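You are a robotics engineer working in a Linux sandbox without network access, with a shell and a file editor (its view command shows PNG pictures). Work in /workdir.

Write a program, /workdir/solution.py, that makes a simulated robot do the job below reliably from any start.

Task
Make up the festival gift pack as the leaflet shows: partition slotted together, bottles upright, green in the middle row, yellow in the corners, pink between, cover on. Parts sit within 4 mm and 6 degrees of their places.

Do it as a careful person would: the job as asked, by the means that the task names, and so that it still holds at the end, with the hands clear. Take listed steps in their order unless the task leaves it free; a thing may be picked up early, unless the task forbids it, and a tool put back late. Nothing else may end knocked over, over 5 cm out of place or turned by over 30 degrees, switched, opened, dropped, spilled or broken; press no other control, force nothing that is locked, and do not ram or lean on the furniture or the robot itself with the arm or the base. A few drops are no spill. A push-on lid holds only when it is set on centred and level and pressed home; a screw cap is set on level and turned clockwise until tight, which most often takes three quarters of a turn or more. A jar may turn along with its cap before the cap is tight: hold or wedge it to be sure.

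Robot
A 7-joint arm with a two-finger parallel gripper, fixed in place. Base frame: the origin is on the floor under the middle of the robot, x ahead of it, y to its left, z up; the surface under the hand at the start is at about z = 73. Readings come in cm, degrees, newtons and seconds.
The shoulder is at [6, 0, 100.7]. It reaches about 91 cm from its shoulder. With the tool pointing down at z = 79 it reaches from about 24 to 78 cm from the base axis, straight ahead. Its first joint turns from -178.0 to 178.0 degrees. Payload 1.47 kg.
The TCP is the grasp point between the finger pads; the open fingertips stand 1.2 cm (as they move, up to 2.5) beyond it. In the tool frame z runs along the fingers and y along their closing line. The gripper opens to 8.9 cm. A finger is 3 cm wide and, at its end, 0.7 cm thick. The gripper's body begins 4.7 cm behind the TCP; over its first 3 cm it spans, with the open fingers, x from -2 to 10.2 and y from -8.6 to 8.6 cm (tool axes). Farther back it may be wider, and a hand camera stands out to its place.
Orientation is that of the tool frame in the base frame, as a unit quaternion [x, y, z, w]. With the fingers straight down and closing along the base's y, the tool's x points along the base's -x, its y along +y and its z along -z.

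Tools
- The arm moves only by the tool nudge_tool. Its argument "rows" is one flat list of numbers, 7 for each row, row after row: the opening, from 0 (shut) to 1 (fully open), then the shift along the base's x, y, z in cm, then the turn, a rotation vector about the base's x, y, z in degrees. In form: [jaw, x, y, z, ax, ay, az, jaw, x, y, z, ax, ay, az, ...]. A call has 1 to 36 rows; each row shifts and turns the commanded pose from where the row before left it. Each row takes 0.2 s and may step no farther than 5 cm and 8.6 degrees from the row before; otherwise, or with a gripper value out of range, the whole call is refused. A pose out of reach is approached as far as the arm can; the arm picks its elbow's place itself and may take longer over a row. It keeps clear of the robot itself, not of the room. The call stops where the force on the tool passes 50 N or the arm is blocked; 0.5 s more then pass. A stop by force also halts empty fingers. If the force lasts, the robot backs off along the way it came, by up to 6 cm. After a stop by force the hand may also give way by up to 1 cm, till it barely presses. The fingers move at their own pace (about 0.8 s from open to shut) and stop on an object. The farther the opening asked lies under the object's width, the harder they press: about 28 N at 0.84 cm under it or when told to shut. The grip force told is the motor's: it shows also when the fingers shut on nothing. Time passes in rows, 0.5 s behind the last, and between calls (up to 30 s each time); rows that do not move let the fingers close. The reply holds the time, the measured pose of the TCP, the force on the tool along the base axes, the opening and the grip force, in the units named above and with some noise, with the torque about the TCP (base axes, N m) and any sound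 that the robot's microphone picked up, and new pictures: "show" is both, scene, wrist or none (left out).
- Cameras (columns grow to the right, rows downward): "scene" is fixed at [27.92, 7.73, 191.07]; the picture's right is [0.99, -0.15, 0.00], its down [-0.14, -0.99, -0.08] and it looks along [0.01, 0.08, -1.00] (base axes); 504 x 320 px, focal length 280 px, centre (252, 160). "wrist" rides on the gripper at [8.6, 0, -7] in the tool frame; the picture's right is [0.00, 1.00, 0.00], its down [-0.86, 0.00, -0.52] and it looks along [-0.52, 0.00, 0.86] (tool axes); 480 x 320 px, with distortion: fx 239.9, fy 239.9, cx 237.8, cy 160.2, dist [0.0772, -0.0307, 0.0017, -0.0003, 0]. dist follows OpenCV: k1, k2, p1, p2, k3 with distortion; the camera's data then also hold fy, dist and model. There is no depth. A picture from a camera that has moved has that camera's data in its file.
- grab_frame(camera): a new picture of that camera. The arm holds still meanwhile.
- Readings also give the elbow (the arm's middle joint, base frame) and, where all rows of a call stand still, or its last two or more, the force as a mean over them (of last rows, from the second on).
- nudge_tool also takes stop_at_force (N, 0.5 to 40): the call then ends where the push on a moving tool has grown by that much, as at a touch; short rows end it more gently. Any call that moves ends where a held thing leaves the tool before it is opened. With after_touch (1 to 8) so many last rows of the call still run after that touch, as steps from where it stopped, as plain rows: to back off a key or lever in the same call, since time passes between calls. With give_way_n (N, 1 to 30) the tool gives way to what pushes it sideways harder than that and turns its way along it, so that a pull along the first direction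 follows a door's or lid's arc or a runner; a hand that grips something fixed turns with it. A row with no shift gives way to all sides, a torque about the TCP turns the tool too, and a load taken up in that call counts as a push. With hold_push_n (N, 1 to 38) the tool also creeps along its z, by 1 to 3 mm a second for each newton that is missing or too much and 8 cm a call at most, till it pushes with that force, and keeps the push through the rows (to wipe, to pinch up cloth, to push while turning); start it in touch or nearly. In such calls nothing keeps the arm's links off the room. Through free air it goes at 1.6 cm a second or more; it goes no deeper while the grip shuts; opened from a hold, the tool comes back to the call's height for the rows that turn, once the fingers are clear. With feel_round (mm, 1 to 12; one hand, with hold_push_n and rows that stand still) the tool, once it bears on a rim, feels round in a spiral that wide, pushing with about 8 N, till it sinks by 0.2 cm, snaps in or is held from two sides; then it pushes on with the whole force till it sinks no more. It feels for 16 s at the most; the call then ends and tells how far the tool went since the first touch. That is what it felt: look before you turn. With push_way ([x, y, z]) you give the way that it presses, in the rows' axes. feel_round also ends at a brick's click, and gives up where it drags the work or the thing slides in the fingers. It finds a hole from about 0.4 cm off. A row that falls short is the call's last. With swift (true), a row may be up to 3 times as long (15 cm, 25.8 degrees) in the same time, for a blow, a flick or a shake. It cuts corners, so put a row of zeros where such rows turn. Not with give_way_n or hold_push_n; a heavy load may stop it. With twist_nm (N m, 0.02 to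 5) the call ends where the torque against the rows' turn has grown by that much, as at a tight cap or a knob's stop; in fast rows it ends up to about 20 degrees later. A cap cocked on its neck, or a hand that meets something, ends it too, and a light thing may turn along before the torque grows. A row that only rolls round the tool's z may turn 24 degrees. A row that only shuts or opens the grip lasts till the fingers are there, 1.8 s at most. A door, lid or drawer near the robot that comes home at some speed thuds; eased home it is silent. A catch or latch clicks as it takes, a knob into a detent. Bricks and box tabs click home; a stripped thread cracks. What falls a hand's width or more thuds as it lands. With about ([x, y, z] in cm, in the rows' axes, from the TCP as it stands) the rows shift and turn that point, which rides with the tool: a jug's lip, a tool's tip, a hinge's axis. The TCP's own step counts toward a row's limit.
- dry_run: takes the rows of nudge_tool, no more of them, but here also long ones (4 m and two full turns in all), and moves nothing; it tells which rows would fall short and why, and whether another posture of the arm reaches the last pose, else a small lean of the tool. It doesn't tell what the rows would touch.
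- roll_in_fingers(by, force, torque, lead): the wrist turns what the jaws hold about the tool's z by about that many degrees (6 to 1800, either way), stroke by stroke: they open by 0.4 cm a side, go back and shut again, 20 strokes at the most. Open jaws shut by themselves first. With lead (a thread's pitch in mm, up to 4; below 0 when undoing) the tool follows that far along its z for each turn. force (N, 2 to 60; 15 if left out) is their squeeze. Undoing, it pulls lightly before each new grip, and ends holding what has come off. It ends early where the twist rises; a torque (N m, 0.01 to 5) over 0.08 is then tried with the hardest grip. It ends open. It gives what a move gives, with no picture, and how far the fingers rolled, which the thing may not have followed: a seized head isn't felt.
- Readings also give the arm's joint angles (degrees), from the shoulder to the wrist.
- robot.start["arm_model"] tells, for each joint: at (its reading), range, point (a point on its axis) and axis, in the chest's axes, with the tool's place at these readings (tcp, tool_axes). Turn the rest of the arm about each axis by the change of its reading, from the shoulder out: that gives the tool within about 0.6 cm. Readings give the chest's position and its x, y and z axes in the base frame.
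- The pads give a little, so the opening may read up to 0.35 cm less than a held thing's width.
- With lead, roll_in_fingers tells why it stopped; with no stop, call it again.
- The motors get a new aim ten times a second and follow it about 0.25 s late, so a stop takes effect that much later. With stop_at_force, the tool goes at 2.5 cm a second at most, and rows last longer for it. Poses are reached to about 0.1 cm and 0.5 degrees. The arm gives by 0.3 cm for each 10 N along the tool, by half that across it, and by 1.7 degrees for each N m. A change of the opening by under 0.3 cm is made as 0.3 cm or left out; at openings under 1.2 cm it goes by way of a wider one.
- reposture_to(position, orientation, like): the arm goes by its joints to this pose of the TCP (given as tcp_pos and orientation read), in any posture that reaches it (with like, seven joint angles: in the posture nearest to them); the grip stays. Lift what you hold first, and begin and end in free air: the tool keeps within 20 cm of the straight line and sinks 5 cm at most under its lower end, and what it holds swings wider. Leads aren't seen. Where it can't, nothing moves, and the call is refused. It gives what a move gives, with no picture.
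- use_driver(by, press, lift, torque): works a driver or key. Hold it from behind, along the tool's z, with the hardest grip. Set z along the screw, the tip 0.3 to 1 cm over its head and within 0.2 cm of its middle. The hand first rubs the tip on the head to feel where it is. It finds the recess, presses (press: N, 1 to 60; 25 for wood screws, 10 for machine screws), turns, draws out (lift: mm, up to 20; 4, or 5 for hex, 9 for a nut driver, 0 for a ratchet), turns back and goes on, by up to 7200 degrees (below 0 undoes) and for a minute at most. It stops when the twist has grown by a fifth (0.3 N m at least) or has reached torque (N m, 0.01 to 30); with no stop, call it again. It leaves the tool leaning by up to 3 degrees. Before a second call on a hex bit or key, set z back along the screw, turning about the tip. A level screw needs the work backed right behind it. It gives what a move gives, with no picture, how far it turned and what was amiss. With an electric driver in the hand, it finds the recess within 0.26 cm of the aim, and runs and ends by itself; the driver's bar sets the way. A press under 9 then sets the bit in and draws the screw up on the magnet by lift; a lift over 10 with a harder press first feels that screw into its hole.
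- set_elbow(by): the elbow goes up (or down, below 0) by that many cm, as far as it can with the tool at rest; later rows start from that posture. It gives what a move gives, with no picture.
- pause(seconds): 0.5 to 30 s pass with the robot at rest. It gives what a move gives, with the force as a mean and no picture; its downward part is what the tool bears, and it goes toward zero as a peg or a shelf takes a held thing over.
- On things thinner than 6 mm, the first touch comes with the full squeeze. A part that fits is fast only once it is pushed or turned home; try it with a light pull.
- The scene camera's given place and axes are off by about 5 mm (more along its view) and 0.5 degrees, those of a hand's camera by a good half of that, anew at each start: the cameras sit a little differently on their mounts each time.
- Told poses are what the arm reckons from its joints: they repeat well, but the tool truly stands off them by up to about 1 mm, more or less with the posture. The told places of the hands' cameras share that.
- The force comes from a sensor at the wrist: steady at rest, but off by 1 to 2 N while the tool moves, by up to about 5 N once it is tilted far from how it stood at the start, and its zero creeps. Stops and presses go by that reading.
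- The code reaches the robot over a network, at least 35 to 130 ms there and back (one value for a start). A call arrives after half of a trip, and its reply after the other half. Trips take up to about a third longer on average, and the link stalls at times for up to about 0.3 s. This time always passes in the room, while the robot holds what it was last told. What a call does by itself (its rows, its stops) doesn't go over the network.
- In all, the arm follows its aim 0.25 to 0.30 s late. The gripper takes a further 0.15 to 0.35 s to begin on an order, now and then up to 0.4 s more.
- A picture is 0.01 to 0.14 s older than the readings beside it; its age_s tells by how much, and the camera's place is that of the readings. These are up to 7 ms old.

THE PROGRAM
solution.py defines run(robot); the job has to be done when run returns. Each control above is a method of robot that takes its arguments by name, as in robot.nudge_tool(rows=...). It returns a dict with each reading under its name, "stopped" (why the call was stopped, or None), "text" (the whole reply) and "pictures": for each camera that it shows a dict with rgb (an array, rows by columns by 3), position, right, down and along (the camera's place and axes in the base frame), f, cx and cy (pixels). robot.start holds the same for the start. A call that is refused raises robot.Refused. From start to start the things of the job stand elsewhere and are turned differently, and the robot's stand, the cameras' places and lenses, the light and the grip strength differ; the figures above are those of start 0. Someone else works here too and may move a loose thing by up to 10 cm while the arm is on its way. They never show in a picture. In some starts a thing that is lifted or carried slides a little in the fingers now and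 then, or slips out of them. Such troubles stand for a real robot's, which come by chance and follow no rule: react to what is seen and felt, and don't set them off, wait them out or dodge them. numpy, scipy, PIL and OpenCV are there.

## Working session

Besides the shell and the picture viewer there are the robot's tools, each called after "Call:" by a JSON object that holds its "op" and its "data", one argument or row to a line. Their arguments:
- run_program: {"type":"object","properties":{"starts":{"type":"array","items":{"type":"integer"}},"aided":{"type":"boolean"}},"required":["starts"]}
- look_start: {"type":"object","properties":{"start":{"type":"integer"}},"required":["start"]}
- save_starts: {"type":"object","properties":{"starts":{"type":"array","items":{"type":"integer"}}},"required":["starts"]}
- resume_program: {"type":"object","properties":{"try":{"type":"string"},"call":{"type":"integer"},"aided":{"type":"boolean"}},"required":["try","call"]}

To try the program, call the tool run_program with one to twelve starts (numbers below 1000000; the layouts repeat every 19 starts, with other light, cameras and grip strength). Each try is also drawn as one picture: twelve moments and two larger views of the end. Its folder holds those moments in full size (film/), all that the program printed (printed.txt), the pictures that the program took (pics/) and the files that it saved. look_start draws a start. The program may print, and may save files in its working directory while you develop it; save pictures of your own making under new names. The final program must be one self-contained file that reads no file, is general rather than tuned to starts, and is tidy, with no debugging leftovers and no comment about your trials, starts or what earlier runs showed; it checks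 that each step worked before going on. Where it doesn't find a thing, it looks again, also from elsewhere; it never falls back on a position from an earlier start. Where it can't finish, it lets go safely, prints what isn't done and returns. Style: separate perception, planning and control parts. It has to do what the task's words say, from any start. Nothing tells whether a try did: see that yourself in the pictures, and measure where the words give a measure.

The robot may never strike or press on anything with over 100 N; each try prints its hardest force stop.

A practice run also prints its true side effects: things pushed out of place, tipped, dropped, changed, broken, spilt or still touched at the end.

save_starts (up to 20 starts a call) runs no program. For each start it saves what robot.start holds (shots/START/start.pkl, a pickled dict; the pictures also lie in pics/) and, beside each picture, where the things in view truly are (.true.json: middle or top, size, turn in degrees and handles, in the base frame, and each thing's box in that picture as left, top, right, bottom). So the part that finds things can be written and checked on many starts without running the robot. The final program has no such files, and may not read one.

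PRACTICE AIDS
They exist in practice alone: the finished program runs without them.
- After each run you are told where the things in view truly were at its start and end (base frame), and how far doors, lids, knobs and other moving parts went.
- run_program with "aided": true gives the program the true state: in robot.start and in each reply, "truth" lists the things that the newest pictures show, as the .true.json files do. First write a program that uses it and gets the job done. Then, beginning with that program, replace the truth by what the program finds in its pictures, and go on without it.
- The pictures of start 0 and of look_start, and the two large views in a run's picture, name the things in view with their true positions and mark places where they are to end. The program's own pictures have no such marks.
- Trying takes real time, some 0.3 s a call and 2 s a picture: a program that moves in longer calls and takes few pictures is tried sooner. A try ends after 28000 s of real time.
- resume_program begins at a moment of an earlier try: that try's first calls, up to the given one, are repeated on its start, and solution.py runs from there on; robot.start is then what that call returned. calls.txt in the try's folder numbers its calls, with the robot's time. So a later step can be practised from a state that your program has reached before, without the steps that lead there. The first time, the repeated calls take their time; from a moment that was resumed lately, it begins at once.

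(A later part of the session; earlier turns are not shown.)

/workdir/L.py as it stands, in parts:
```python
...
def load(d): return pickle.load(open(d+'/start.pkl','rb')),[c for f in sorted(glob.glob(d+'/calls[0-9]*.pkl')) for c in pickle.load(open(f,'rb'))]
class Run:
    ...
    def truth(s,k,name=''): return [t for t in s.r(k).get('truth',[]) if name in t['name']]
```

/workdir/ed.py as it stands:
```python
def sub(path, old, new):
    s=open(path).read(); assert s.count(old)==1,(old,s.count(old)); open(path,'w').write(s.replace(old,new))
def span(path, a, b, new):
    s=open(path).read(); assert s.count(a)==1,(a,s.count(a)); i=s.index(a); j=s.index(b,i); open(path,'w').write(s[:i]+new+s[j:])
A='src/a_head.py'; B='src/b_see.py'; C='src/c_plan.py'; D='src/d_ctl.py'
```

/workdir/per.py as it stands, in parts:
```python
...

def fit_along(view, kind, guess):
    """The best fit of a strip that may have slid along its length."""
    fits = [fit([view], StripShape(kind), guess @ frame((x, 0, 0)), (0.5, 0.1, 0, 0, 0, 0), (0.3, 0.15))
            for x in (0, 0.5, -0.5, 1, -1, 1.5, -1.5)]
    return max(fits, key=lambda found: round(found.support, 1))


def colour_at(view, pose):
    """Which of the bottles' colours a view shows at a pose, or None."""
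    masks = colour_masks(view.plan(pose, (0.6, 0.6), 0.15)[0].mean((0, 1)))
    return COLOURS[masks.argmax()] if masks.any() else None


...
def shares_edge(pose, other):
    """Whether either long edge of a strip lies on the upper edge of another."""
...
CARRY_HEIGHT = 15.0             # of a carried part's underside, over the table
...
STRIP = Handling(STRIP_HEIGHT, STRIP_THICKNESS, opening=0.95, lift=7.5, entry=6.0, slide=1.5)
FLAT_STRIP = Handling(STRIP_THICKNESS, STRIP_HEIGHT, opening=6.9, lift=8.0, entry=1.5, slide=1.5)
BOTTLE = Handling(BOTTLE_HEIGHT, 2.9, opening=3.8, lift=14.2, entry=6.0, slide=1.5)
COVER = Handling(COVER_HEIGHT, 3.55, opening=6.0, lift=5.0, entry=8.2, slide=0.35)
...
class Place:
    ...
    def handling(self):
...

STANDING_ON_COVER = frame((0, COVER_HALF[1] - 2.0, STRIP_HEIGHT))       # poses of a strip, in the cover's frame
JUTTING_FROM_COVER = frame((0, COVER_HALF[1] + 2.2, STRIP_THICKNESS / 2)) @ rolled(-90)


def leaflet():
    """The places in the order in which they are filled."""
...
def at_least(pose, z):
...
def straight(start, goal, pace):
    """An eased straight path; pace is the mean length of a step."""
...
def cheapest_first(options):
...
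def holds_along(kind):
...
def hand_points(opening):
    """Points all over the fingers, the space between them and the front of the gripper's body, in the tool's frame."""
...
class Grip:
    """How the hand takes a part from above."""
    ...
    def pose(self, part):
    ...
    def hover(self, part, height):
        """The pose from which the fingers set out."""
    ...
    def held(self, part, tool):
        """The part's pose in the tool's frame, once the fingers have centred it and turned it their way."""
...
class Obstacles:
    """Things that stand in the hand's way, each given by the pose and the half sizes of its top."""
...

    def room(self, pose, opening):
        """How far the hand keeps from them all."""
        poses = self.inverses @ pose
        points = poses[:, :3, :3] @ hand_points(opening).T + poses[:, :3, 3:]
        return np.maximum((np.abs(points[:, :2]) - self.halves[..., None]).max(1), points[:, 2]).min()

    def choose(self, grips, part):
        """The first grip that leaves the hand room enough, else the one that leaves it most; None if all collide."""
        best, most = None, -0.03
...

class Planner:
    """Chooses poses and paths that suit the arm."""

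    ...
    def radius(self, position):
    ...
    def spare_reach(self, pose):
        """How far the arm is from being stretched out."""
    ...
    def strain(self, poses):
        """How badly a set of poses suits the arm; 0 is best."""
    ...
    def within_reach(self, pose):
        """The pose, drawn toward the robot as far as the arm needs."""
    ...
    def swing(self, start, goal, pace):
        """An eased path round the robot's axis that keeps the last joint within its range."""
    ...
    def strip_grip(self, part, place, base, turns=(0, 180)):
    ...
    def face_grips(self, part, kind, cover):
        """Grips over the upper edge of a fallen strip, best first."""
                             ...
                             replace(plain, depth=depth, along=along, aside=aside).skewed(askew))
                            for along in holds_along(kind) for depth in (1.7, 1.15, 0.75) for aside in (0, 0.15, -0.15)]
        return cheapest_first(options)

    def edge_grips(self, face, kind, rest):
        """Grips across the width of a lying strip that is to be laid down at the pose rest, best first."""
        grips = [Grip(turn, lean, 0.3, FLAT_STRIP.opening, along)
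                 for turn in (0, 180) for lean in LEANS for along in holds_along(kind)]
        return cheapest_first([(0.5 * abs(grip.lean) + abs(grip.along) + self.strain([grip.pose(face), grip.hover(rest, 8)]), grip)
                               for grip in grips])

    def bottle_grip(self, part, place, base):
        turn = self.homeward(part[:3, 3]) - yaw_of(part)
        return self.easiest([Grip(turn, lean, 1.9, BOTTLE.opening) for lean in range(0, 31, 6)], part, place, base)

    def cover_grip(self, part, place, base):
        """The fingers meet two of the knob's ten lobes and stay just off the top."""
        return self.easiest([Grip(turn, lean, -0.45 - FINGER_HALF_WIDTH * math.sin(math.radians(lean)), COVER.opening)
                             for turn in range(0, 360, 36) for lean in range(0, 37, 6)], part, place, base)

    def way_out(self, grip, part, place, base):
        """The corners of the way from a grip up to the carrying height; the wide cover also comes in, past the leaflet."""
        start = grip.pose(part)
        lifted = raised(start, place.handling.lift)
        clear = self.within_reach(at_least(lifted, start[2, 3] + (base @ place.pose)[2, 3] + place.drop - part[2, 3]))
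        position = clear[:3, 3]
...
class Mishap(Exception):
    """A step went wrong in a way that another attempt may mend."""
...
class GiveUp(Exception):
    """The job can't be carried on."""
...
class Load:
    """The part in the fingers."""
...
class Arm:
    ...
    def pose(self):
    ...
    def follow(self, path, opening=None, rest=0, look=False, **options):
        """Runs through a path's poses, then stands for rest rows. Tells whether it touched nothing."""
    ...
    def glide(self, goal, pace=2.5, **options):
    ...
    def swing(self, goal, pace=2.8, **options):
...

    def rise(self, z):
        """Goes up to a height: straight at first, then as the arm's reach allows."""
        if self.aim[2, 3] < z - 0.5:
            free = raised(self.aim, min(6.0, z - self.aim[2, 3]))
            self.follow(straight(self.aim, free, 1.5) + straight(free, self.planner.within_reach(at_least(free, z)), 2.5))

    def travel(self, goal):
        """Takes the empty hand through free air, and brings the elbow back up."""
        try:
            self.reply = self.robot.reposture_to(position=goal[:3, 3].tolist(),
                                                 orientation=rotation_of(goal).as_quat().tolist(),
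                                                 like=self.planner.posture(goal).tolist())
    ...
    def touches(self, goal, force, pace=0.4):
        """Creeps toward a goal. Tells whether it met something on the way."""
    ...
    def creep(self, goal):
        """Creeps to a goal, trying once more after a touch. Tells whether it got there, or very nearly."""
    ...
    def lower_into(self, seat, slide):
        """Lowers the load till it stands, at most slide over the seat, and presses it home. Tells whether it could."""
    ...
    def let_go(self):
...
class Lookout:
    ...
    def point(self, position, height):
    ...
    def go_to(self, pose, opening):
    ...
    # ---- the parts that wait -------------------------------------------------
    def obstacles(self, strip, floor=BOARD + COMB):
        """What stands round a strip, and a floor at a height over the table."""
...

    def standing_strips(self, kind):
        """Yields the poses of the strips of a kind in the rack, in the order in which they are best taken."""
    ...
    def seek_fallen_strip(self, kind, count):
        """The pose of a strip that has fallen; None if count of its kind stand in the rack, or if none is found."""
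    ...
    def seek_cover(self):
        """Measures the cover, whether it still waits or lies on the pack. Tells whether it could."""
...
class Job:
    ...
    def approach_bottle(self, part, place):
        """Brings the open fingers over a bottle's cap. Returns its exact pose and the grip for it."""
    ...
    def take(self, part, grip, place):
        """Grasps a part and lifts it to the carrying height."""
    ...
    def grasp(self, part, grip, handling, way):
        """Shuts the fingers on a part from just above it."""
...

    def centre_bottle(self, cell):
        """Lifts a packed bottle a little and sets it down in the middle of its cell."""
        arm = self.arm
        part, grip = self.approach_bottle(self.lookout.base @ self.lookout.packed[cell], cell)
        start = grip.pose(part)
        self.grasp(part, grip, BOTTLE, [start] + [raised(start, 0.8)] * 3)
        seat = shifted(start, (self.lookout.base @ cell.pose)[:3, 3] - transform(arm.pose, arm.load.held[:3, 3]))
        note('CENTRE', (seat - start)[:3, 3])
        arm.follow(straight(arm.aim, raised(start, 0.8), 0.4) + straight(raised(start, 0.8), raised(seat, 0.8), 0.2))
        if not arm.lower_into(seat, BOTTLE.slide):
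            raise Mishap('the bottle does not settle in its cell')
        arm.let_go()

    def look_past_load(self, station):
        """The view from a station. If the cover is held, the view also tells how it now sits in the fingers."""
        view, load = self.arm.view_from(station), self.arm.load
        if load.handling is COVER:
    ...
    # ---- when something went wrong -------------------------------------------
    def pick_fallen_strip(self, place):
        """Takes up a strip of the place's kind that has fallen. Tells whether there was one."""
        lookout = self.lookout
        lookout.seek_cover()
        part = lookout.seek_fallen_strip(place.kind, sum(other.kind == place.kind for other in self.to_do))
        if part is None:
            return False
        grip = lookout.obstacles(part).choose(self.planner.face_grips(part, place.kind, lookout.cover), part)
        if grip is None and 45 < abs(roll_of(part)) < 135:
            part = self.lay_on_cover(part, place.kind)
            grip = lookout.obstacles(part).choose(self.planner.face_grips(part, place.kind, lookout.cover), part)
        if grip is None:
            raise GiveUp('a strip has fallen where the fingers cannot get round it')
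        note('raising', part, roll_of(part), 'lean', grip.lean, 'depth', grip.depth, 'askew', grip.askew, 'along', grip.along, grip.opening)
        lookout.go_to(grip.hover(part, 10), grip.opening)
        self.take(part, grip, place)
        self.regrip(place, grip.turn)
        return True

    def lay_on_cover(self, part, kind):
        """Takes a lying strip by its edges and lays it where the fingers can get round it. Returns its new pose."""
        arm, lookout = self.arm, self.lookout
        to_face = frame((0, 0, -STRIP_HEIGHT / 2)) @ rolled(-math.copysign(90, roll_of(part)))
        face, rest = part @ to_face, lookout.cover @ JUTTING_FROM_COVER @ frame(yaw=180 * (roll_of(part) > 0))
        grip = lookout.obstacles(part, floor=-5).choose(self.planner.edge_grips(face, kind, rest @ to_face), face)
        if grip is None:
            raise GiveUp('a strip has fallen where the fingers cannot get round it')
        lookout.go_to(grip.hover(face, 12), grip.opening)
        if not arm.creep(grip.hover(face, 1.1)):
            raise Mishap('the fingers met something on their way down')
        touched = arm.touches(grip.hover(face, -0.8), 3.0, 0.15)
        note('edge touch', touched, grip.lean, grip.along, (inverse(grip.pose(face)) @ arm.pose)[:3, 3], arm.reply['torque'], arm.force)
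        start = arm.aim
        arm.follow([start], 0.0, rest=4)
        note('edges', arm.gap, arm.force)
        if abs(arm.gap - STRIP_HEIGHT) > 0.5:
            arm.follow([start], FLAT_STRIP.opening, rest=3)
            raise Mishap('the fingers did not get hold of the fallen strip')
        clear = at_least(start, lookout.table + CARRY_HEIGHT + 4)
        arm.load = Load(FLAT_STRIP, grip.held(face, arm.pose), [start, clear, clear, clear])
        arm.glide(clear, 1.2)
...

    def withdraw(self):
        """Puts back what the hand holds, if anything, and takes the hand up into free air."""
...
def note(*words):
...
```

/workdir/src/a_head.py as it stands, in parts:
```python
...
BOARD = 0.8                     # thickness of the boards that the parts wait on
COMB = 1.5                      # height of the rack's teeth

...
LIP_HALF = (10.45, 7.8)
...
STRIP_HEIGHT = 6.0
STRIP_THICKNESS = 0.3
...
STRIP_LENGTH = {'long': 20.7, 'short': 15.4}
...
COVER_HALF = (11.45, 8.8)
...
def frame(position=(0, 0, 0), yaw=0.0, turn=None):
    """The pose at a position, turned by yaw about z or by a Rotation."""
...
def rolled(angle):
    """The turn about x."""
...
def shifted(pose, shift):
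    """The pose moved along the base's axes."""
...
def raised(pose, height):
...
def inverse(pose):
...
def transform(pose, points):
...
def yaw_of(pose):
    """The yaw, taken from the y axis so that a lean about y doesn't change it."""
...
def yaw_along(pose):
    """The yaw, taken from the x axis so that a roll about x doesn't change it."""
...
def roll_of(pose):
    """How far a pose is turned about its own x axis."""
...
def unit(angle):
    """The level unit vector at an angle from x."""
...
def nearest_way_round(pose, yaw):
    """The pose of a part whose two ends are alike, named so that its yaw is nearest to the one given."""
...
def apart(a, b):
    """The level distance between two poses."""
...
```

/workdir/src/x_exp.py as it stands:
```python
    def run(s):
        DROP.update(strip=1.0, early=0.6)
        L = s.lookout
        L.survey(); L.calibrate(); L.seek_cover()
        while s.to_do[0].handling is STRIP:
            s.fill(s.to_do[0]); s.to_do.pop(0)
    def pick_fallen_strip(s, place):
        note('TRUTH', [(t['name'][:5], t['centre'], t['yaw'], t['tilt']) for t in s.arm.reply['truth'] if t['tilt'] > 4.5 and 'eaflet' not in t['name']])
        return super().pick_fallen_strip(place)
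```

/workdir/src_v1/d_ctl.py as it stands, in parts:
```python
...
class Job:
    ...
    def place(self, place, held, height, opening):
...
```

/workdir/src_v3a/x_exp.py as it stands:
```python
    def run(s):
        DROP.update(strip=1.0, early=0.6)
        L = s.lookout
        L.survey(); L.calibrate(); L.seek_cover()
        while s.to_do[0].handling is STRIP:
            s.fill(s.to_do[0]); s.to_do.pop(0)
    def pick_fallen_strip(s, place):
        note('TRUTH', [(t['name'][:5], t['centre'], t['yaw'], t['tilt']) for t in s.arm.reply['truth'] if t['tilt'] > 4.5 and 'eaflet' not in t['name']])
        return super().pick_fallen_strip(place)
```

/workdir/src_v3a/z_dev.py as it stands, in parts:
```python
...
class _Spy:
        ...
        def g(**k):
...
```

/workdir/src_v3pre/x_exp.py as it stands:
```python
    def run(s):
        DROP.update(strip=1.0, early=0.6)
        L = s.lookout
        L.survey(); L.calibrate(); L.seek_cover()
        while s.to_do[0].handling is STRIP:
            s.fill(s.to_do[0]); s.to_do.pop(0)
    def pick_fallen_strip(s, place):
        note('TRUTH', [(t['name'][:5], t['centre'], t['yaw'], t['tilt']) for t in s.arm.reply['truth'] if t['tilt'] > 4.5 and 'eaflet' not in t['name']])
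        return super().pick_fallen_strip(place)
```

View /workdir/v/a.png

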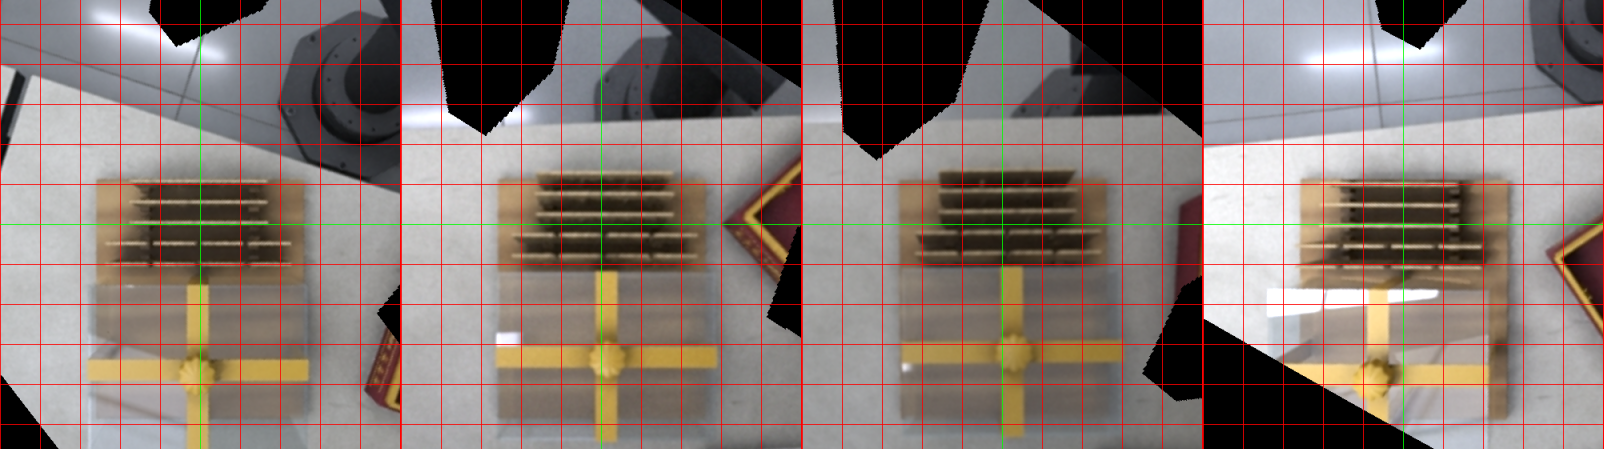

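```bash
cd /workdir && python - <<'E'
from ed import *
span(B,'def fit_along(','def colour_at(view','')
sub(A,'''COMB = 1.5 ''','''BOARD_HALF = (13.0, 15.0)       # of the board with the rack and the cover
RACK_ON_BOARD = 9.4             # from its middle, toward the table's edge
COMB = 1.5 ''')
span(C,'    def room(self, pose, opening):','    def choose(self','''    def gaps(self, points):
        """How far each of some points keeps from them all."""
        points = self.inverses[:, :3, :3] @ points.T + self.inverses[:, :3, 3:]
        return np.maximum((np.abs(points[:, :2]) - self.halves[..., None]).max(1), points[:, 2]).min(0)

    def room(self, pose, opening):
        return self.gaps(transform(pose, hand_points(opening))).min()

''')
sub(C,'''                            for along in holds_along(kind) for depth in (1.7, 1.15, 0.75) for aside in (0, 0.15, -0.15)]
        return cheapest_first(options)
''','''                            for along in holds_along(kind) for depth in (1.7, 1.15, 0.75) for aside in (0, 0.15, -0.15)]
        return (grip for grip in cheapest_first(options) if self.reaches(grip, part))
''')
span(C,'    def edge_grips(self','    def bottle_grip','''    def edge_grips(self, face, kind, rest):
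        """Grips across the width of a lying strip that is to be laid down near the pose rest, best first."""
        grips = [Grip(turn, lean, 0.1, FLAT_STRIP.opening, along)
                 for turn in (0, 180) for lean in LEANS for along in holds_along(kind)]
        return cheapest_first([(0.5 * abs(grip.lean) + abs(grip.along) + self.strain([grip.pose(face), grip.hover(rest, 5)]), grip)
                               for grip in grips if self.reaches(grip, face)])

    def touching_grips(self, face, kind):
        """Ways to set the shut fingertips on a lying strip, best first."""
        grips = [Grip(turn, lean, -0.8, 0.0, along) for turn in range(0, 360, 90) for lean in LEANS for along in holds_along(kind)]
        return cheapest_first([(0.3 * abs(grip.lean) + abs(grip.along) + self.strain([grip.pose(face)]), grip) for grip in grips])

    def reaches(self, grip, part):
        return min(self.spare_reach(grip.hover(part, 10)), self.spare_reach(raised(grip.pose(part), STRIP.lift))) > 0.5

    def spot_on_cover(self, cover, poses, held):
        """Of some poses on the cover, also moved along it, the one that a held part gets to most easily."""
        spots = [(0.1 * abs(x), cover @ frame((x, 0, 0)) @ pose) for pose in poses for x in (0, 4, -4)]
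        return cheapest_first([(cost + self.strain([raised(spot @ inverse(held), 5)]), spot) for cost, spot in spots])[0]

''')
sub(C,'''class Planner:
''','''def freeing_shift(face, kind, obstacles, board):
    """The level shift that best gets a lying strip clear of its neighbours, without taking it off the table."""
    edges = transform(face, [(x, y, 0) for y in (-STRIP_HEIGHT / 2, STRIP_HEIGHT / 2) for x in holds_along(kind)])
    edges[:, 2] = board[2, 3] - BOARD
    options = [(0.0, np.zeros(3))]
    for length, angle in itertools.product((1.2, 2, 3, 4.5, 6, 8), range(0, 360, 30)):
        shift = length * unit(yaw_of(face) + angle)
        before, halfway, after = (obstacles.gaps(edges + share * shift) for share in (0, 0.5, 1))
        on_table = transform(inverse(board), face[:3, 3] + shift)[1] < BOARD_HALF[1] + 5
        if on_table and (np.minimum(halfway, after) > np.minimum(before, 0.3) - 0.1).all():
            gain = np.minimum(np.reshape([after, before], (2, 2, -1)).min(1), 6).mean(1) @ [1, -1]
            options.append((0.1 * length - gain, shift))
    return cheapest_first(options)[0]


class Planner:
''')
span(D,'    def rise(self, z):','    def travel(self','''    def rise(self, z):
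        """Goes up to a height: straight at first, then as the arm's reach allows."""
        if self.aim[2, 3] < z - 0.5:
            free = raised(self.aim, min(6.0, z - self.aim[2, 3]))
            top = self.planner.within_reach(at_least(free, z))
            try:
                self.follow(straight(self.aim, free, 1.5) + straight(free, top, 2.5))
            except OutOfReach:
                self.glide(top)

''')
span(D,'    def obstacles(self, strip','    def standing_strips','''    def board(self):
        """The middle of the top of the board with the rack and the cover; its y axis points to the table's edge."""
        rack = frame(self.point(self.rack[:3, 3], BOARD), yaw_of(self.rack))
        return nearest_way_round(rack, yaw_of(self.cover)) @ frame((0, -RACK_ON_BOARD, 0))

    def obstacles(self, strip, floor=BOARD + COMB):
        """What stands round a strip, and a floor at a height over the table."""
        strips = [(kind, pose) for kind, pose in self.racked if not shares_edge(strip, pose)]
        strips += [(place.kind, self.base @ place.pose) for place in self.slotted]
        walls = [(self.base @ frame(unit(90 * side) * (LIP_HALF[side % 2] + 0.35), 90 * side), (0.35, LIP_HALF[1 - side % 2] + 0.7))
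                 for side in range(4)]
        return Obstacles([(frame(self.point(strip[:3, 3], floor)), (99, 99)), (raised(self.board(), -0.4), BOARD_HALF),
                          (self.cover, COVER_HALF)] + walls
                         + [(pose, (STRIP_LENGTH[kind] / 2, STRIP_THICKNESS / 2)) for kind, pose in strips]
                         + [(frame(cap), (3, 3)) for cap in self.crate if apart(frame(cap), strip) < 30])

''')
span(D,'    def centre_bottle(self','    def look_past_load','''    def centre_bottle(self, cell):
        part, grip = self.approach_bottle(self.lookout.base @ self.lookout.packed[cell], cell)
        self.set_over(part, grip, BOTTLE, (self.lookout.base @ cell.pose)[:3, 3])

    def set_over(self, part, grip, handling, position):
        """Lifts a part a little and sets it down again at a position close by."""
        arm, start = self.arm, grip.pose(part)
        self.grasp(part, grip, handling, [start] + [raised(start, 0.8)] * 3)
        seat = shifted(start, position - transform(arm.pose, arm.load.held[:3, 3]))
        note('CENTRE', (seat - start)[:3, 3])
        arm.follow(straight(arm.aim, raised(start, 0.8), 0.4) + straight(raised(start, 0.8), raised(seat, 0.8), 0.2))
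        if not arm.lower_into(seat, handling.slide):
            raise Mishap('the part does not settle')
        arm.let_go()

''')
span(D,'    def pick_fallen_strip(self','    def withdraw(self','''    def pick_fallen_strip(self, place):
        """Takes up a strip of the place's kind that has fallen. Tells whether there was one."""
        lookout = self.lookout
        lookout.seek_cover()
        part = lookout.seek_fallen_strip(place.kind, sum(other.kind == place.kind for other in self.to_do))
        if part is None:
            return False
        grip = self.face_grip(part, place.kind)
        if grip is None and lies_flat(part) and self.pinch_edges(part, place.kind):
            part = self.lay_on_cover(part)
            grip = self.face_grip(part, place.kind)
        if grip is None:
            self.make_room(part, place.kind)
            raise Mishap('the fingers had no room round the fallen strip')
        note('raising', part, roll_of(part), 'lean', grip.lean, 'depth', grip.depth, 'askew', grip.askew, 'along', grip.along, grip.opening)
        lookout.go_to(grip.hover(part, 10), grip.opening)
        self.take(part, grip, place)
        self.regrip(place, grip.turn)
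        return True

    def face_grip(self, part, kind):
        return self.lookout.obstacles(part).choose(self.planner.face_grips(part, kind, self.lookout.cover), part)

    def pinch_edges(self, part, kind):
        """Takes up a lying strip by its edges. Tells whether it could."""
        arm, lookout, face = self.arm, self.lookout, face_of(part)
        grips = self.planner.edge_grips(face, kind, face_of(lookout.cover @ jutting_from_cover(part)))
        grip = lookout.obstacles(part, floor=-9).choose(grips, face)
        if grip is None:
            return False
        lookout.go_to(grip.hover(face, 10), grip.opening)
        if not arm.creep(grip.hover(face, 0.9)):
            return False
        touched = arm.touches(grip.hover(face, -1.0), 3.0, 0.15)
        note('edge touch', touched, grip.lean, grip.along, (inverse(grip.pose(face)) @ arm.pose)[:3, 3], arm.reply['torque'], arm.force)
        start = arm.aim
        arm.follow([start], 0.0, rest=4)
        note('edges', arm.gap, arm.force)
        if abs(arm.gap - STRIP_HEIGHT) > 0.5:
            arm.follow([start], grip.opening, rest=3)
            raise Mishap('the fingers did not get hold of the fallen strip')
        clear = self.planner.within_reach(at_least(start, lookout.table + CARRY_HEIGHT + 4))
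        arm.load = Load(FLAT_STRIP, grip.held(face, arm.pose), [start, clear, clear, clear])
        arm.rise(clear[2, 3])
        return True

    def lay_on_cover(self, part):
        """Lays the pinched strip where the fingers can get round it, and returns its new pose."""
        rest = jutting_from_cover(part)
        return self.set_on_cover([face_of(rest)]) @ inverse(face_of(rest)) @ rest

    def regrip(self, place, turn):
        """Stands the held strip on the cover, between the open fingers, and takes it anew by its middle."""
        part = self.set_on_cover([STANDING_ON_COVER, STANDING_ON_COVER @ frame(yaw=180)])
        self.take(part, self.planner.strip_grip(part, place, self.lookout.base, [turn]), place)

    def set_on_cover(self, poses):
        """Sets the load down at the handiest of some poses on the cover, and returns where it now is."""
        arm = self.arm
        part = self.planner.spot_on_cover(self.lookout.cover, poses, arm.load.held)
        seat = part @ inverse(arm.load.held)
        arm.swing(self.planner.within_reach(raised(seat, 5)), 2.0, rest=2)
        if not arm.touches(raised(seat, 1.5), 4.0) and not arm.touches(raised(seat, -1.5), 4.0, 0.25):
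            raise Mishap('the cover is no longer where it was')
        note('laid', (arm.pose - seat)[:3, 3])
        arm.let_go()
        return part

    def make_room(self, part, kind):
        """Moves the cover away from a fallen strip, or slides the strip away from what it lies against."""
        lookout, cover = self.lookout, self.lookout.cover
        board = lookout.board()
        side = -np.sign(transform(inverse(board), lookout.base[:3, 3])[0])
        shift = side * 5.0 - transform(inverse(board), cover[:3, 3])[0]
        x, y, _ = np.abs(transform(inverse(cover), face_of(part)[:3, 3])) - [*COVER_HALF, 0]
        if side * shift > 1.5 and 0 < max(x, y) < 9:
            note('SHIFT COVER', shift)
            grip = self.planner.cover_grip(cover, self.places[-1], lookout.base)
            lookout.go_to(grip.hover(cover, 4), grip.opening)
            self.set_over(cover, grip, COVER, transform(cover, (shift, 0, 0)))
        elif lies_flat(part):
            self.slide(part, kind)
        else:
            raise GiveUp('a strip has fallen where the fingers cannot get round it')

    def slide(self, part, kind):
        """Draws a lying strip along under the shut fingertips."""
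        arm, lookout = self.arm, self.lookout
        face, obstacles = frame(face_of(part)[:3, 3], yaw_along(part)), lookout.obstacles(part, floor=-9)
        shift = freeing_shift(face, kind, obstacles, lookout.board())
        grip = obstacles.choose(self.planner.touching_grips(face, kind), face)
        note('SLIDE', shift, grip)
        if grip is None or not shift.any():
            raise GiveUp('a strip has fallen where the fingers cannot get round it')
        lookout.go_to(grip.hover(face, 5), grip.opening)
        if arm.touches(grip.hover(face, -1.5), 3.0, 0.25):
            arm.follow([arm.aim] * 3 + straight(arm.aim, shifted(arm.aim, shift), 0.25), hold_push_n=4.0)

''')
sub(C,'''STANDING_ON_COVER = frame((0, COVER_HALF[1] - 2.0, STRIP_HEIGHT))       # poses of a strip, in the cover's frame
JUTTING_FROM_COVER = frame((0, COVER_HALF[1] + 2.2, STRIP_THICKNESS / 2)) @ rolled(-90)


''','''STANDING_ON_COVER = frame((0, COVER_HALF[1] - 2.0, STRIP_HEIGHT))       # a strip's pose, in the cover's frame


def lies_flat(strip):
    return 45 < abs(roll_of(strip)) < 135


def face_of(strip):
    """The frame in the middle of a lying strip, with z out of its upper face."""
    return strip @ frame((0, 0, -STRIP_HEIGHT / 2)) @ rolled(-math.copysign(90, roll_of(strip)))


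def jutting_from_cover(strip):
    """The pose, in the cover's frame, in which a lying strip's upper edge juts out toward the robot."""
    return frame((0, COVER_HALF[1] + 2.2, STRIP_THICKNESS / 2)) @ rolled(-90) @ frame(yaw=180 * (roll_of(strip) > 0))


''')
E
./build.sh && python - <<'E'
from L import *
import glob,os
for d in sorted(glob.glob('/workdir/runs/025_start*')):
    R=Run(os.path.basename(d)); pl=Planner(R.start,R.cam)
    tr={t['name']:t for k in R.pics[:4] for t in R.truth(k)}
    c=tr['gift pack cover']; b=tr['gift pack base']; cover=frame((*c['centre'][:2],82.8),c['yaw']); base=frame((*b['centre'][:2],79),b['yaw'])
    side=-np.sign(transform(inverse(cover),base[:3,3])[0]); out=[]
    for s in (0,5):
        cv=cover@frame((side*s,0,0)); g=pl.cover_grip(cv,leaflet()[-1],base); out+=[g.lean,round(pl.spare_reach(g.pose(cv)),1),round(pl.spare_reach(raised(g.pose(cv),5)),1)]
    print(d[-8:],round(pl.radius(cover[:3,3])),out)
E
```

```text
5_start0 66 [0, np.float64(5.5), np.float64(4.4), 6, np.float64(5.6), np.float64(4.6)]
5_start1 79 [30, np.float64(5.0), np.float64(4.6), 36, np.float64(4.0), np.float64(3.7)]
_start11 62 [0, np.float64(9.8), np.float64(8.7), 0, np.float64(7.3), np.float64(6.3)]
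_start12 76 [24, np.float64(5.9), np.float64(5.2), 30, np.float64(5.4), np.float64(4.9)]
_start14 78 [30, np.float64(5.6), np.float64(5.1), 36, np.float64(5.1), np.float64(4.8)]
5_start2 57 [0, np.float64(14.3), np.float64(13.1), 0, np.float64(11.5), np.float64(10.3)]
5_start3 81 [36, np.float64(5.2), np.float64(4.8), 36, np.float64(2.7), np.float64(2.4)]
5_start4 65 [0, np.float64(6.3), np.float64(5.2), 6, np.float64(5.1), np.float64(4.1)]
5_start5 72 [12, np.float64(5.1), np.float64(4.3), 18, np.float64(5.1), np.float64(4.4)]
5_start6 66 [0, np.float64(5.2), np.float64(4.2), 6, np.float64(4.9), np.float64(4.0)]
5_start7 69 [6, np.float64(6.0), np.float64(5.1), 12, np.float64(5.3), np.float64(4.4)]
5_start8 73 [18, np.float64(7.0), np.float64(6.2), 24, np.float64(5.5), np.float64(4.9)]
```

```bash
cd /workdir && python - <<'E'
from ed import *
sub(D,'''            arm.follow([start], grip.opening, rest=3)
            raise Mishap('the fingers did not get hold of the fallen strip')
''','''            arm.follow([start], grip.opening, rest=3)
            return False
''')
E
./build.sh drop 1 src/x_exp.py
```

```text
(no output)
```

Call:
{"op": "run_program", "data": {
  "starts": [1,3,4,6,7,11,12],
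  "aided": true
}}

```text
start 1: the program ran to its end; ended at 542 s after 233 calls; force stops 0; side effects: none; picture: runs/027_start1/film.png
truly, at the start (base frame, cm): gift pack base middle [30.6, 48.5, 76.0], turned -130.0 degrees; gift pack cover middle [13.9, 79.0, 79.5], turned -44.0 degrees; long partition strip middle [4.9, 69.5, 76.8], turned -44.0 degrees; long partition strip middle [6.5, 71.2, 76.8], turned -44.0 degrees; short partition strip middle [0.1, 64.5, 76.8], turned -44.0 degrees; short partition strip middle [1.7, 66.2, 76.8], turned -44.0 degrees; short partition strip middle [3.3, 67.9, 76.8], turned -44.0 degrees; mango sherbet bottle middle [45.9, 14.9, 80.0], turned 66.0 degrees; rose sherbet bottle middle [52.5, 8.5, 80.0], turned -124.0 degrees; rose sherbet bottle middle [56.8, 13.4, 80.0], turned 39.0 degrees; mango sherbet bottle middle [51.8, 19.7, 80.0], turned 48.0 degrees; khus sherbet bottle middle [40.9, 21.2, 80.0], turned 12.0 degrees; khus sherbet bottle middle [46.8, 25.9, 80.0], turned 57.0 degrees; khus sherbet bottle middle [52.8, 30.6, 80.0], turned 39.0 degrees; khus sherbet bottle middle [58.7, 35.4, 80.0], turned 21.0 degrees; mango sherbet bottle middle [57.8, 24.4, 80.0], turned 30.0 degrees
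truly, at the end (base frame, cm): gift pack base middle [30.6, 48.5, 76.0], turned -130.0 degrees; gift pack cover middle [14.4, 79.4, 79.5], turned -44.0 degrees; long partition strip middle [28.6, 50.2, 76.8], turned -130.0 degrees; long partition strip middle [32.7, 46.8, 76.8], turned -130.0 degrees; short partition strip middle [30.7, 48.5, 76.8], turned -40.0 degrees; short partition strip middle [-1.9, 61.8, 73.1], turned -44.0 degrees; short partition strip middle [3.9, 68.5, 76.8], turned -44.0 degrees; mango sherbet bottle middle [45.9, 14.9, 80.0], turned 66.0 degrees; rose sherbet bottle middle [52.5, 8.5, 80.0], turned -124.0 degrees; rose sherbet bottle middle [56.8, 13.4, 80.0], turned 39.0 degrees; mango sherbet bottle middle [51.8, 19.7, 80.0], turned 48.0 degrees; khus sherbet bottle middle [40.9, 21.2, 80.0], turned 12.0 degrees; khus sherbet bottle middle [46.8, 25.9, 80.0], turned 57.0 degrees; khus sherbet bottle middle [52.8, 30.6, 80.0], turned 39.0 degrees; khus sherbet bottle middle [58.7, 35.4, 80.0], turned 21.0 degrees; mango sherbet bottle middle [57.8, 24.4, 80.0], turned 30.0 degrees
long strip: the part slipped out of the fingers
long strip: the part slipped out of the fingers
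short strip: the part slipped out of the fingers
short strip: the part slipped out of the fingers
short strip: the fingers had no room round the fallen strip
Stopped: a strip has fallen where the fingers cannot get round it.
Not put in place: short strip, short strip, green bottle, green bottle, green bottle, green bottle, pink bottle, pink bottle, pink bottle, pink bottle, yellow bottle, yellow bottle, yellow bottle, yellow bottle, cover

start 3: the program ran to its end; ended at 950 s after 336 calls; force stops 0; side effects: none; picture: runs/027_start3/film.png
truly, at the start (base frame, cm): gift pack base middle [32.9, 51.5, 76.0], turned 107.0 degrees; gift pack cover middle [14.8, 80.3, 79.5], turned -39.0 degrees; long partition strip middle [6.6, 70.1, 76.8], turned -39.0 degrees; long partition strip middle [8.0, 71.9, 76.8], turned -39.0 degrees; short partition strip middle [2.3, 64.7, 76.8], turned -39.0 degrees; short partition strip middle [3.7, 66.5, 76.8], turned -39.0 degrees; short partition strip middle [5.2, 68.3, 76.8], turned -39.0 degrees; mango sherbet bottle middle [44.6, 20.2, 80.0], turned 20.0 degrees; rose sherbet bottle middle [50.6, 13.6, 80.0], turned 57.0 degrees; rose sherbet bottle middle [56.5, 18.4, 80.0], turned 39.0 degrees; mango sherbet bottle middle [51.4, 24.6, 80.0], turned 48.0 degrees; khus sherbet bottle middle [40.4, 26.0, 80.0], turned 12.0 degrees; khus sherbet bottle middle [46.3, 30.8, 80.0], turned 57.0 degrees; khus sherbet bottle middle [52.2, 35.6, 80.0], turned 39.0 degrees; khus sherbet bottle middle [56.5, 40.9, 80.0], turned -122.0 degrees; mango sherbet bottle middle [57.1, 31.4, 80.0], turned -140.0 degrees
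truly, at the end (base frame, cm): gift pack base middle [33.0, 51.4, 76.0], turned 107.0 degrees; gift pack cover middle [10.8, 84.0, 79.5], turned -41.0 degrees; long partition strip middle [8.0, 71.4, 78.3], turned -39.0 degrees; long partition strip middle [7.9, 71.9, 76.8], turned -39.0 degrees; short partition strip middle [1.1, 65.7, 76.8], turned -39.0 degrees; short partition strip middle [3.0, 67.1, 76.8], turned -40.0 degrees; short partition strip middle [4.1, 69.2, 76.8], turned -38.0 degrees; mango sherbet bottle middle [44.6, 20.2, 80.0], turned 20.0 degrees; rose sherbet bottle middle [50.6, 13.6, 80.0], turned 57.0 degrees; rose sherbet bottle middle [56.5, 18.4, 80.0], turned 39.0 degrees; mango sherbet bottle middle [51.4, 24.6, 80.0], turned 48.0 degrees; khus sherbet bottle middle [40.4, 26.0, 80.0], turned 12.0 degrees; khus sherbet bottle middle [46.3, 30.8, 80.0], turned 57.0 degrees; khus sherbet bottle middle [52.2, 35.6, 80.0], turned 39.0 degrees; khus sherbet bottle middle [56.5, 40.9, 80.0], turned -122.0 degrees; mango sherbet bottle middle [57.1, 31.4, 80.0], turned -140.0 degrees
long strip: the part slipped out of the fingers
long strip: the fingers had no room round the fallen strip
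long strip: the arm was stopped: stopped in row 11: the held thing left the tool; the commanded pose is now the measured one
long strip: the strip is no longer where it was
long strip: no long strip stands free in the rack
long strip: the strip is no longer where it was
long strip: no long strip stands free in the rack
long strip: the strip is no longer where it was
Stopped: the long strip could not be put in its place.
Not put in place: long strip, long strip, short strip, short strip, short strip, green bottle, green bottle, green bottle, green bottle, pink bottle, pink bottle, pink bottle, pink bottle, yellow bottle, yellow bottle, yellow bottle, yellow bottle, cover

start 4: the program ran to its end; ended at 681 s after 292 calls; force stops 0; side effects: none; picture: runs/027_start4/film.png
truly, at the start (base frame, cm): gift pack base middle [30.3, 38.8, 76.0], turned -145.0 degrees; gift pack cover middle [18.5, 64.2, 79.5], turned -47.0 degrees; long partition strip middle [8.8, 55.4, 76.8], turned -47.0 degrees; long partition strip middle [10.5, 56.9, 76.8], turned -47.0 degrees; short partition strip middle [3.8, 50.7, 76.8], turned -47.0 degrees; short partition strip middle [5.4, 52.2, 76.8], turned -47.0 degrees; short partition strip middle [7.1, 53.8, 76.8], turned -47.0 degrees; mango sherbet bottle middle [53.8, -0.3, 80.0], turned 82.0 degrees; rose sherbet bottle middle [60.3, -4.9, 80.0], turned 73.0 degrees; rose sherbet bottle middle [64.7, 1.4, 80.0], turned 55.0 degrees; mango sherbet bottle middle [58.1, 5.9, 80.0], turned 64.0 degrees; khus sherbet bottle middle [47.2, 4.2, 80.0], turned 28.0 degrees; khus sherbet bottle middle [51.5, 10.5, 80.0], turned 73.0 degrees; khus sherbet bottle middle [55.8, 16.7, 80.0], turned 55.0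 degrees; khus sherbet bottle middle [60.2, 23.0, 80.0], turned 37.0 degrees; mango sherbet bottle middle [62.4, 12.2, 80.0], turned 46.0 degrees
truly, at the end (base frame, cm): gift pack base middle [30.2, 38.8, 76.0], turned -145.0 degrees; gift pack cover middle [17.6, 63.4, 79.5], turned -47.0 degrees; long partition strip middle [28.6, 40.9, 76.8], turned 35.0 degrees; long partition strip middle [31.7, 36.6, 76.8], turned -145.0 degrees; short partition strip middle [30.2, 38.8, 76.8], turned -54.0 degrees; short partition strip middle [34.5, 41.9, 76.8], turned -54.0 degrees; short partition strip middle [25.9, 35.6, 76.8], turned -55.0 degrees; mango sherbet bottle middle [53.8, -0.3, 80.0], turned 82.0 degrees; rose sherbet bottle middle [60.3, -4.9, 80.0], turned 73.0 degrees; rose sherbet bottle middle [64.7, 1.4, 80.0], turned 55.0 degrees; mango sherbet bottle middle [58.1, 5.9, 80.0], turned 64.0 degrees; khus sherbet bottle middle [47.2, 4.2, 80.0], turned 28.0 degrees; khus sherbet bottle middle [51.5, 10.5, 80.0], turned 73.0 degrees; khus sherbet bottle middle [55.8, 16.7, 80.0], turned 55.0 degrees; khus sherbet bottle middle [60.2, 23.0, 80.0], turned 37.0 degrees; mango sherbet bottle middle [62.4, 12.2, 80.0], turned 46.0 degrees
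long strip: the part slipped out of the fingers
long strip: the part slipped out of the fingers
short strip: the part slipped out of the fingers
short strip: the part slipped out of the fingers
short strip: the part slipped out of the fingers
The gift pack is made up.

start 6: the program ran to its end; ended at 745 s after 278 calls; force stops 1, the hardest at 50 N; side effects: none; picture: runs/027_start6/film.png
truly, at the start (base frame, cm): gift pack base middle [33.3, 37.3, 76.0], turned 41.0 degrees; gift pack cover middle [15.6, 65.8, 79.5], turned -45.0 degrees; long partition strip middle [6.3, 56.6, 76.8], turned -45.0 degrees; long partition strip middle [7.9, 58.2, 76.8], turned -45.0 degrees; short partition strip middle [1.4, 51.7, 76.8], turned -45.0 degrees; short partition strip middle [3.0, 53.3, 76.8], turned -45.0 degrees; short partition strip middle [4.7, 55.0, 76.8], turned -45.0 degrees; mango sherbet bottle middle [47.6, 6.8, 80.0], turned 74.0 degrees; rose sherbet bottle middle [53.9, -0.4, 80.0], turned 155.0 degrees; rose sherbet bottle middle [58.6, 7.0, 80.0], turned 47.0 degrees; mango sherbet bottle middle [52.7, 12.4, 80.0], turned 56.0 degrees; khus sherbet bottle middle [41.7, 12.2, 80.0], turned 20.0 degrees; khus sherbet bottle middle [46.8, 17.8, 80.0], turned 65.0 degrees; khus sherbet bottle middle [51.9, 23.4, 80.0], turned 47.0 degrees; khus sherbet bottle middle [57.1, 29.0, 80.0], turned 29.0 degrees; mango sherbet bottle middle [57.8, 18.0, 80.0], turned 38.0 degrees
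truly, at the end (base frame, cm): gift pack base middle [33.3, 37.4, 76.0], turned 41.0 degrees; gift pack cover middle [12.2, 69.2, 79.5], turned -44.0 degrees; long partition strip middle [31.6, 39.4, 76.8], turned -139.0 degrees; long partition strip middle [32.1, 58.2, 73.1], turned -142.0 degrees; short partition strip middle [1.4, 51.8, 76.8], turned -43.0 degrees; short partition strip middle [2.9, 53.5, 76.8], turned -43.0 degrees; short partition strip middle [4.5, 55.1, 76.8], turned -43.0 degrees; mango sherbet bottle middle [47.6, 6.8, 80.0], turned 74.0 degrees; rose sherbet bottle middle [53.9, -0.4, 80.0], turned 155.0 degrees; rose sherbet bottle middle [58.6, 7.0, 80.0], turned 47.0 degrees; khus sherbet bottle middle [41.7, 12.2, 80.0], turned 20.0 degrees; khus sherbet bottle middle [46.8, 17.8, 80.0], turned 65.0 degrees; khus sherbet bottle middle [51.9, 23.4, 80.0], turned 47.0 degrees; khus sherbet bottle middle [57.1, 29.0, 80.0], turned 29.0 degrees; mango sherbet bottle middle [57.8, 18.0, 80.0], turned 38.0 degrees; rose sherbet bottle middle [63.7, 12.6, 80.0], turned 29.0 degrees
long strip: the part slipped out of the fingers
long strip: the part slipped out of the fingers
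long strip: the fingers had no room round the fallen strip
long strip: the fingers had no room round the fallen strip
long strip: the fingers had no room round the fallen strip
long strip: the fingers had no room round the fallen strip
long strip: the fingers had no room round the fallen strip
long strip: the arm was stopped: stopped in row 1: the force on the tool passed its limit at 50 N (the readings are from after the stop); the commanded pose is now the measured one
Stopped: the arm was stopped: stopped in row 3: the held thing left the tool; the commanded pose is now the measured one.
Not put in place: long strip, short strip, short strip, short strip, green bottle, green bottle, green bottle, green bottle, pink bottle, pink bottle, pink bottle, pink bottle, yellow bottle, yellow bottle, yellow bottle, yellow bottle, cover

start 7: the program ran to its end; ended at 686 s after 287 calls; force stops 0; side effects: none; picture: runs/027_start7/film.png
truly, at the start (base frame, cm): gift pack base middle [40.9, 34.5, 76.0], turned -134.0 degrees; gift pack cover middle [28.0, 64.9, 79.5], turned -63.0 degrees; long partition strip middle [16.3, 58.9, 76.8], turned -63.0 degrees; long partition strip middle [18.4, 60.0, 76.8], turned -63.0 degrees; short partition strip middle [10.2, 55.8, 76.8], turned -63.0 degrees; short partition strip middle [12.3, 56.8, 76.8], turned -63.0 degrees; short partition strip middle [14.3, 57.9, 76.8], turned -63.0 degrees; mango sherbet bottle middle [57.6, 4.7, 80.0], turned -44.0 degrees; rose sherbet bottle middle [63.5, 0.8, 80.0], turned 59.0 degrees; rose sherbet bottle middle [69.3, 5.8, 80.0], turned 41.0 degrees; mango sherbet bottle middle [64.0, 11.9, 80.0], turned 50.0 degrees; khus sherbet bottle middle [53.0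, 12.9, 80.0], turned 14.0 degrees; khus sherbet bottle middle [58.7, 17.9, 80.0], turned 59.0 degrees; khus sherbet bottle middle [64.5, 22.9, 80.0], turned 41.0 degrees; khus sherbet bottle middle [70.2, 27.9, 80.0], turned 23.0 degrees; mango sherbet bottle middle [69.7, 16.9, 80.0], turned 32.0 degrees
truly, at the end (base frame, cm): gift pack base middle [40.9, 34.6, 76.0], turned -134.0 degrees; gift pack cover middle [27.8, 64.8, 79.5], turned -63.0 degrees; long partition strip middle [39.0, 36.4, 76.8], turned -133.0 degrees; long partition strip middle [42.8, 32.8, 76.8], turned -133.0 degrees; short partition strip middle [40.8, 34.6, 76.8], turned 136.0 degrees; short partition strip middle [44.5, 38.5, 76.8], turned 136.0 degrees; short partition strip middle [37.2, 30.7, 76.8], turned 136.0 degrees; mango sherbet bottle middle [57.6, 4.7, 80.0], turned -44.0 degrees; rose sherbet bottle middle [63.5, 0.8, 80.0], turned 59.0 degrees; rose sherbet bottle middle [69.3, 5.8, 80.0], turned 41.0 degrees; mango sherbet bottle middle [64.0, 11.9, 80.0], turned 50.0 degrees; khus sherbet bottle middle [53.0, 12.9, 80.0], turned 14.0 degrees; khus sherbet bottle middle [58.7, 17.9, 80.0], turned 59.0 degrees; khus sherbet bottle middle [64.5, 22.9, 80.0], turned 41.0 degrees; khus sherbet bottle middle [70.2, 27.9, 80.0], turned 23.0 degrees; mango sherbet bottle middle [69.7, 16.9, 80.0], turned 32.0 degrees
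long strip: the part slipped out of the fingers
long strip: the part slipped out of the fingers
short strip: the part slipped out of the fingers
short strip: the part slipped out of the fingers
short strip: the part slipped out of the fingers
The gift pack is made up.

start 11: the program ran to its end; ended at 1121 s after 463 calls; force stops 0; side effects: none; picture: runs/027_start11/film.png
truly, at the start (base frame, cm): gift pack base middle [34.8, 30.1, 76.0], turned 4.0 degrees; gift pack cover middle [22.2, 59.7, 79.5], turned -43.0 degrees; long partition strip middle [13.2, 50.1, 76.8], turned -43.0 degrees; long partition strip middle [14.8, 51.8, 76.8], turned -43.0 degrees; short partition strip middle [8.5, 45.1, 76.8], turned -43.0 degrees; short partition strip middle [10.1, 46.8, 76.8], turned -43.0 degrees; short partition strip middle [11.7, 48.5, 76.8], turned -43.0 degrees; mango sherbet bottle middle [55.1, -2.1, 80.0], turned -60.0 degrees; rose sherbet bottle middle [64.1, -8.8, 80.0], turned 49.0 degrees; rose sherbet bottle middle [68.3, -2.2, 80.0], turned 46.0 degrees; mango sherbet bottle middle [62.6, 3.4, 80.0], turned 55.0 degrees; khus sherbet bottle middle [50.1, 3.1, 80.0], turned 121.0 degrees; khus sherbet bottle middle [56.9, 9.0, 80.0], turned 64.0 degrees; khus sherbet bottle middle [62.2, 14.4, 80.0], turned 46.0 degrees; khus sherbet bottle middle [67.5, 19.8, 80.0], turned 28.0 degrees; mango sherbet bottle middle [67.9, 8.8, 80.0], turned 37.0 degrees
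truly, at the end (base frame, cm): gift pack base middle [34.8, 30.1, 76.0], turned 4.0 degrees; gift pack cover middle [18.6, 63.7, 79.5], turned -43.0 degrees; long partition strip middle [34.6, 32.7, 76.8], turned -176.0 degrees; long partition strip middle [35.0, 27.4, 76.8], turned -176.0 degrees; short partition strip middle [7.1, 43.8, 74.7], turned -43.0 degrees; short partition strip middle [10.4, 47.2, 76.8], turned -43.0 degrees; short partition strip middle [12.0, 49.0, 76.8], turned -43.0 degrees; mango sherbet bottle middle [55.1, -2.1, 80.0], turned -60.0 degrees; rose sherbet bottle middle [64.1, -8.8, 80.0], turned 49.0 degrees; rose sherbet bottle middle [68.3, -2.2, 80.0], turned 46.0 degrees; mango sherbet bottle middle [62.6, 3.4, 80.0], turned 55.0 degrees; khus sherbet bottle middle [50.1, 3.1, 80.0], turned 121.0 degrees; khus sherbet bottle middle [56.9, 9.0, 80.0], turned 64.0 degrees; khus sherbet bottle middle [62.2, 14.4, 80.0], turned 46.0 degrees; khus sherbet bottle middle [67.5, 19.8, 80.0], turned 28.0 degrees; mango sherbet bottle middle [67.9, 8.8, 80.0], turned 37.0 degrees
long strip: the part slipped out of the fingers
long strip: the part slipped out of the fingers
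long strip: the fingers had no room round the fallen strip
short strip: the part slipped out of the fingers
short strip: the fingers had no room round the fallen strip
short strip: the arm fell short of its aim
short strip: the arm fell short of its aim
short strip: the arm fell short of its aim
short strip: the arm fell short of its aim
short strip: the arm fell short of its aim
short strip: the arm fell short of its aim
Stopped: the short strip could not be put in its place.
Not put in place: short strip, short strip, short strip, green bottle, green bottle, green bottle, green bottle, pink bottle, pink bottle, pink bottle, pink bottle, yellow bottle, yellow bottle, yellow bottle, yellow bottle, cover

start 12: the program ran to its end; ended at 738 s after 266 calls; force stops 0; side effects: none; picture: runs/027_start12/film.png
truly, at the start (base frame, cm): gift pack base middle [35.6, 47.2, 76.0], turned -163.0 degrees; gift pack cover middle [21.2, 74.5, 79.5], turned -50.0 degrees; long partition strip middle [11.2, 66.1, 76.8], turned -50.0 degrees; long partition strip middle [13.0, 67.5, 76.8], turned -50.0 degrees; short partition strip middle [5.9, 61.6, 76.8], turned -50.0 degrees; short partition strip middle [7.7, 63.1, 76.8], turned -50.0 degrees; short partition strip middle [9.4, 64.6, 76.8], turned -50.0 degrees; mango sherbet bottle middle [45.9, 17.7, 80.0], turned 81.0 degrees; rose sherbet bottle middle [52.4, 10.6, 80.0], turned -129.0 degrees; rose sherbet bottle middle [58.4, 17.2, 80.0], turned 38.0 degrees; mango sherbet bottle middle [53.5, 23.5, 80.0], turned 47.0 degrees; khus sherbet bottle middle [42.6, 25.1, 80.0], turned 11.0 degrees; khus sherbet bottle middle [48.6, 29.8, 80.0], turned 56.0 degrees; khus sherbet bottle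 middle [54.6, 34.5, 80.0], turned 38.0 degrees; khus sherbet bottle middle [60.6, 39.1, 80.0], turned 20.0 degrees; mango sherbet bottle middle [59.5, 28.2, 80.0], turned 29.0 degrees
truly, at the end (base frame, cm): gift pack base middle [35.8, 46.7, 76.0], turned -162.0 degrees; gift pack cover middle [15.3, 78.7, 79.5], turned -47.0 degrees; long partition strip middle [35.0, 49.3, 76.8], turned -162.0 degrees; long partition strip middle [39.7, 61.0, 73.1], turned -168.0 degrees; short partition strip middle [7.9, 63.9, 76.8], turned -47.0 degrees; mango sherbet bottle middle [45.9, 17.7, 80.0], turned 81.0 degrees; rose sherbet bottle middle [52.4, 10.6, 80.0], turned -129.0 degrees; rose sherbet bottle middle [58.4, 17.2, 80.0], turned 38.0 degrees; mango sherbet bottle middle [53.5, 23.5, 80.0], turned 47.0 degrees; khus sherbet bottle middle [42.6, 25.1, 80.0], turned 11.0 degrees; khus sherbet bottle middle [48.6, 29.8, 80.0], turned 56.0 degrees; khus sherbet bottle middle [54.6, 34.5, 80.0], turned 38.0 degrees; khus sherbet bottle middle [60.6, 39.1, 80.0], turned 20.0 degrees; mango sherbet bottle middle [59.5, 28.2, 80.0], turned 29.0 degrees; rose sherbet bottle middle [64.4, 21.8, 80.0], turned 20.0 degrees; rose sherbet bottle middle [70.4, 26.5, 80.0], turned 65.0 degrees
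long strip: the part slipped out of the fingers
long strip: the part slipped out of the fingers
long strip: the fingers had no room round the fallen strip
long strip: the fingers had no room round the fallen strip
long strip: the fingers had no room round the fallen strip
long strip: the fingers had no room round the fallen strip
long strip: the arm was stopped: stopped in row 1: the held thing left the tool; the commanded pose is now the measured one
Stopped: the arm was stopped: stopped in row 3: the held thing left the tool; the commanded pose is now the measured one.
Not put in place: long strip, short strip, short strip, short strip, green bottle, green bottle, green bottle, green bottle, pink bottle, pink bottle, pink bottle, pink bottle, yellow bottle, yellow bottle, yellow bottle, yellow bottle, cover
```

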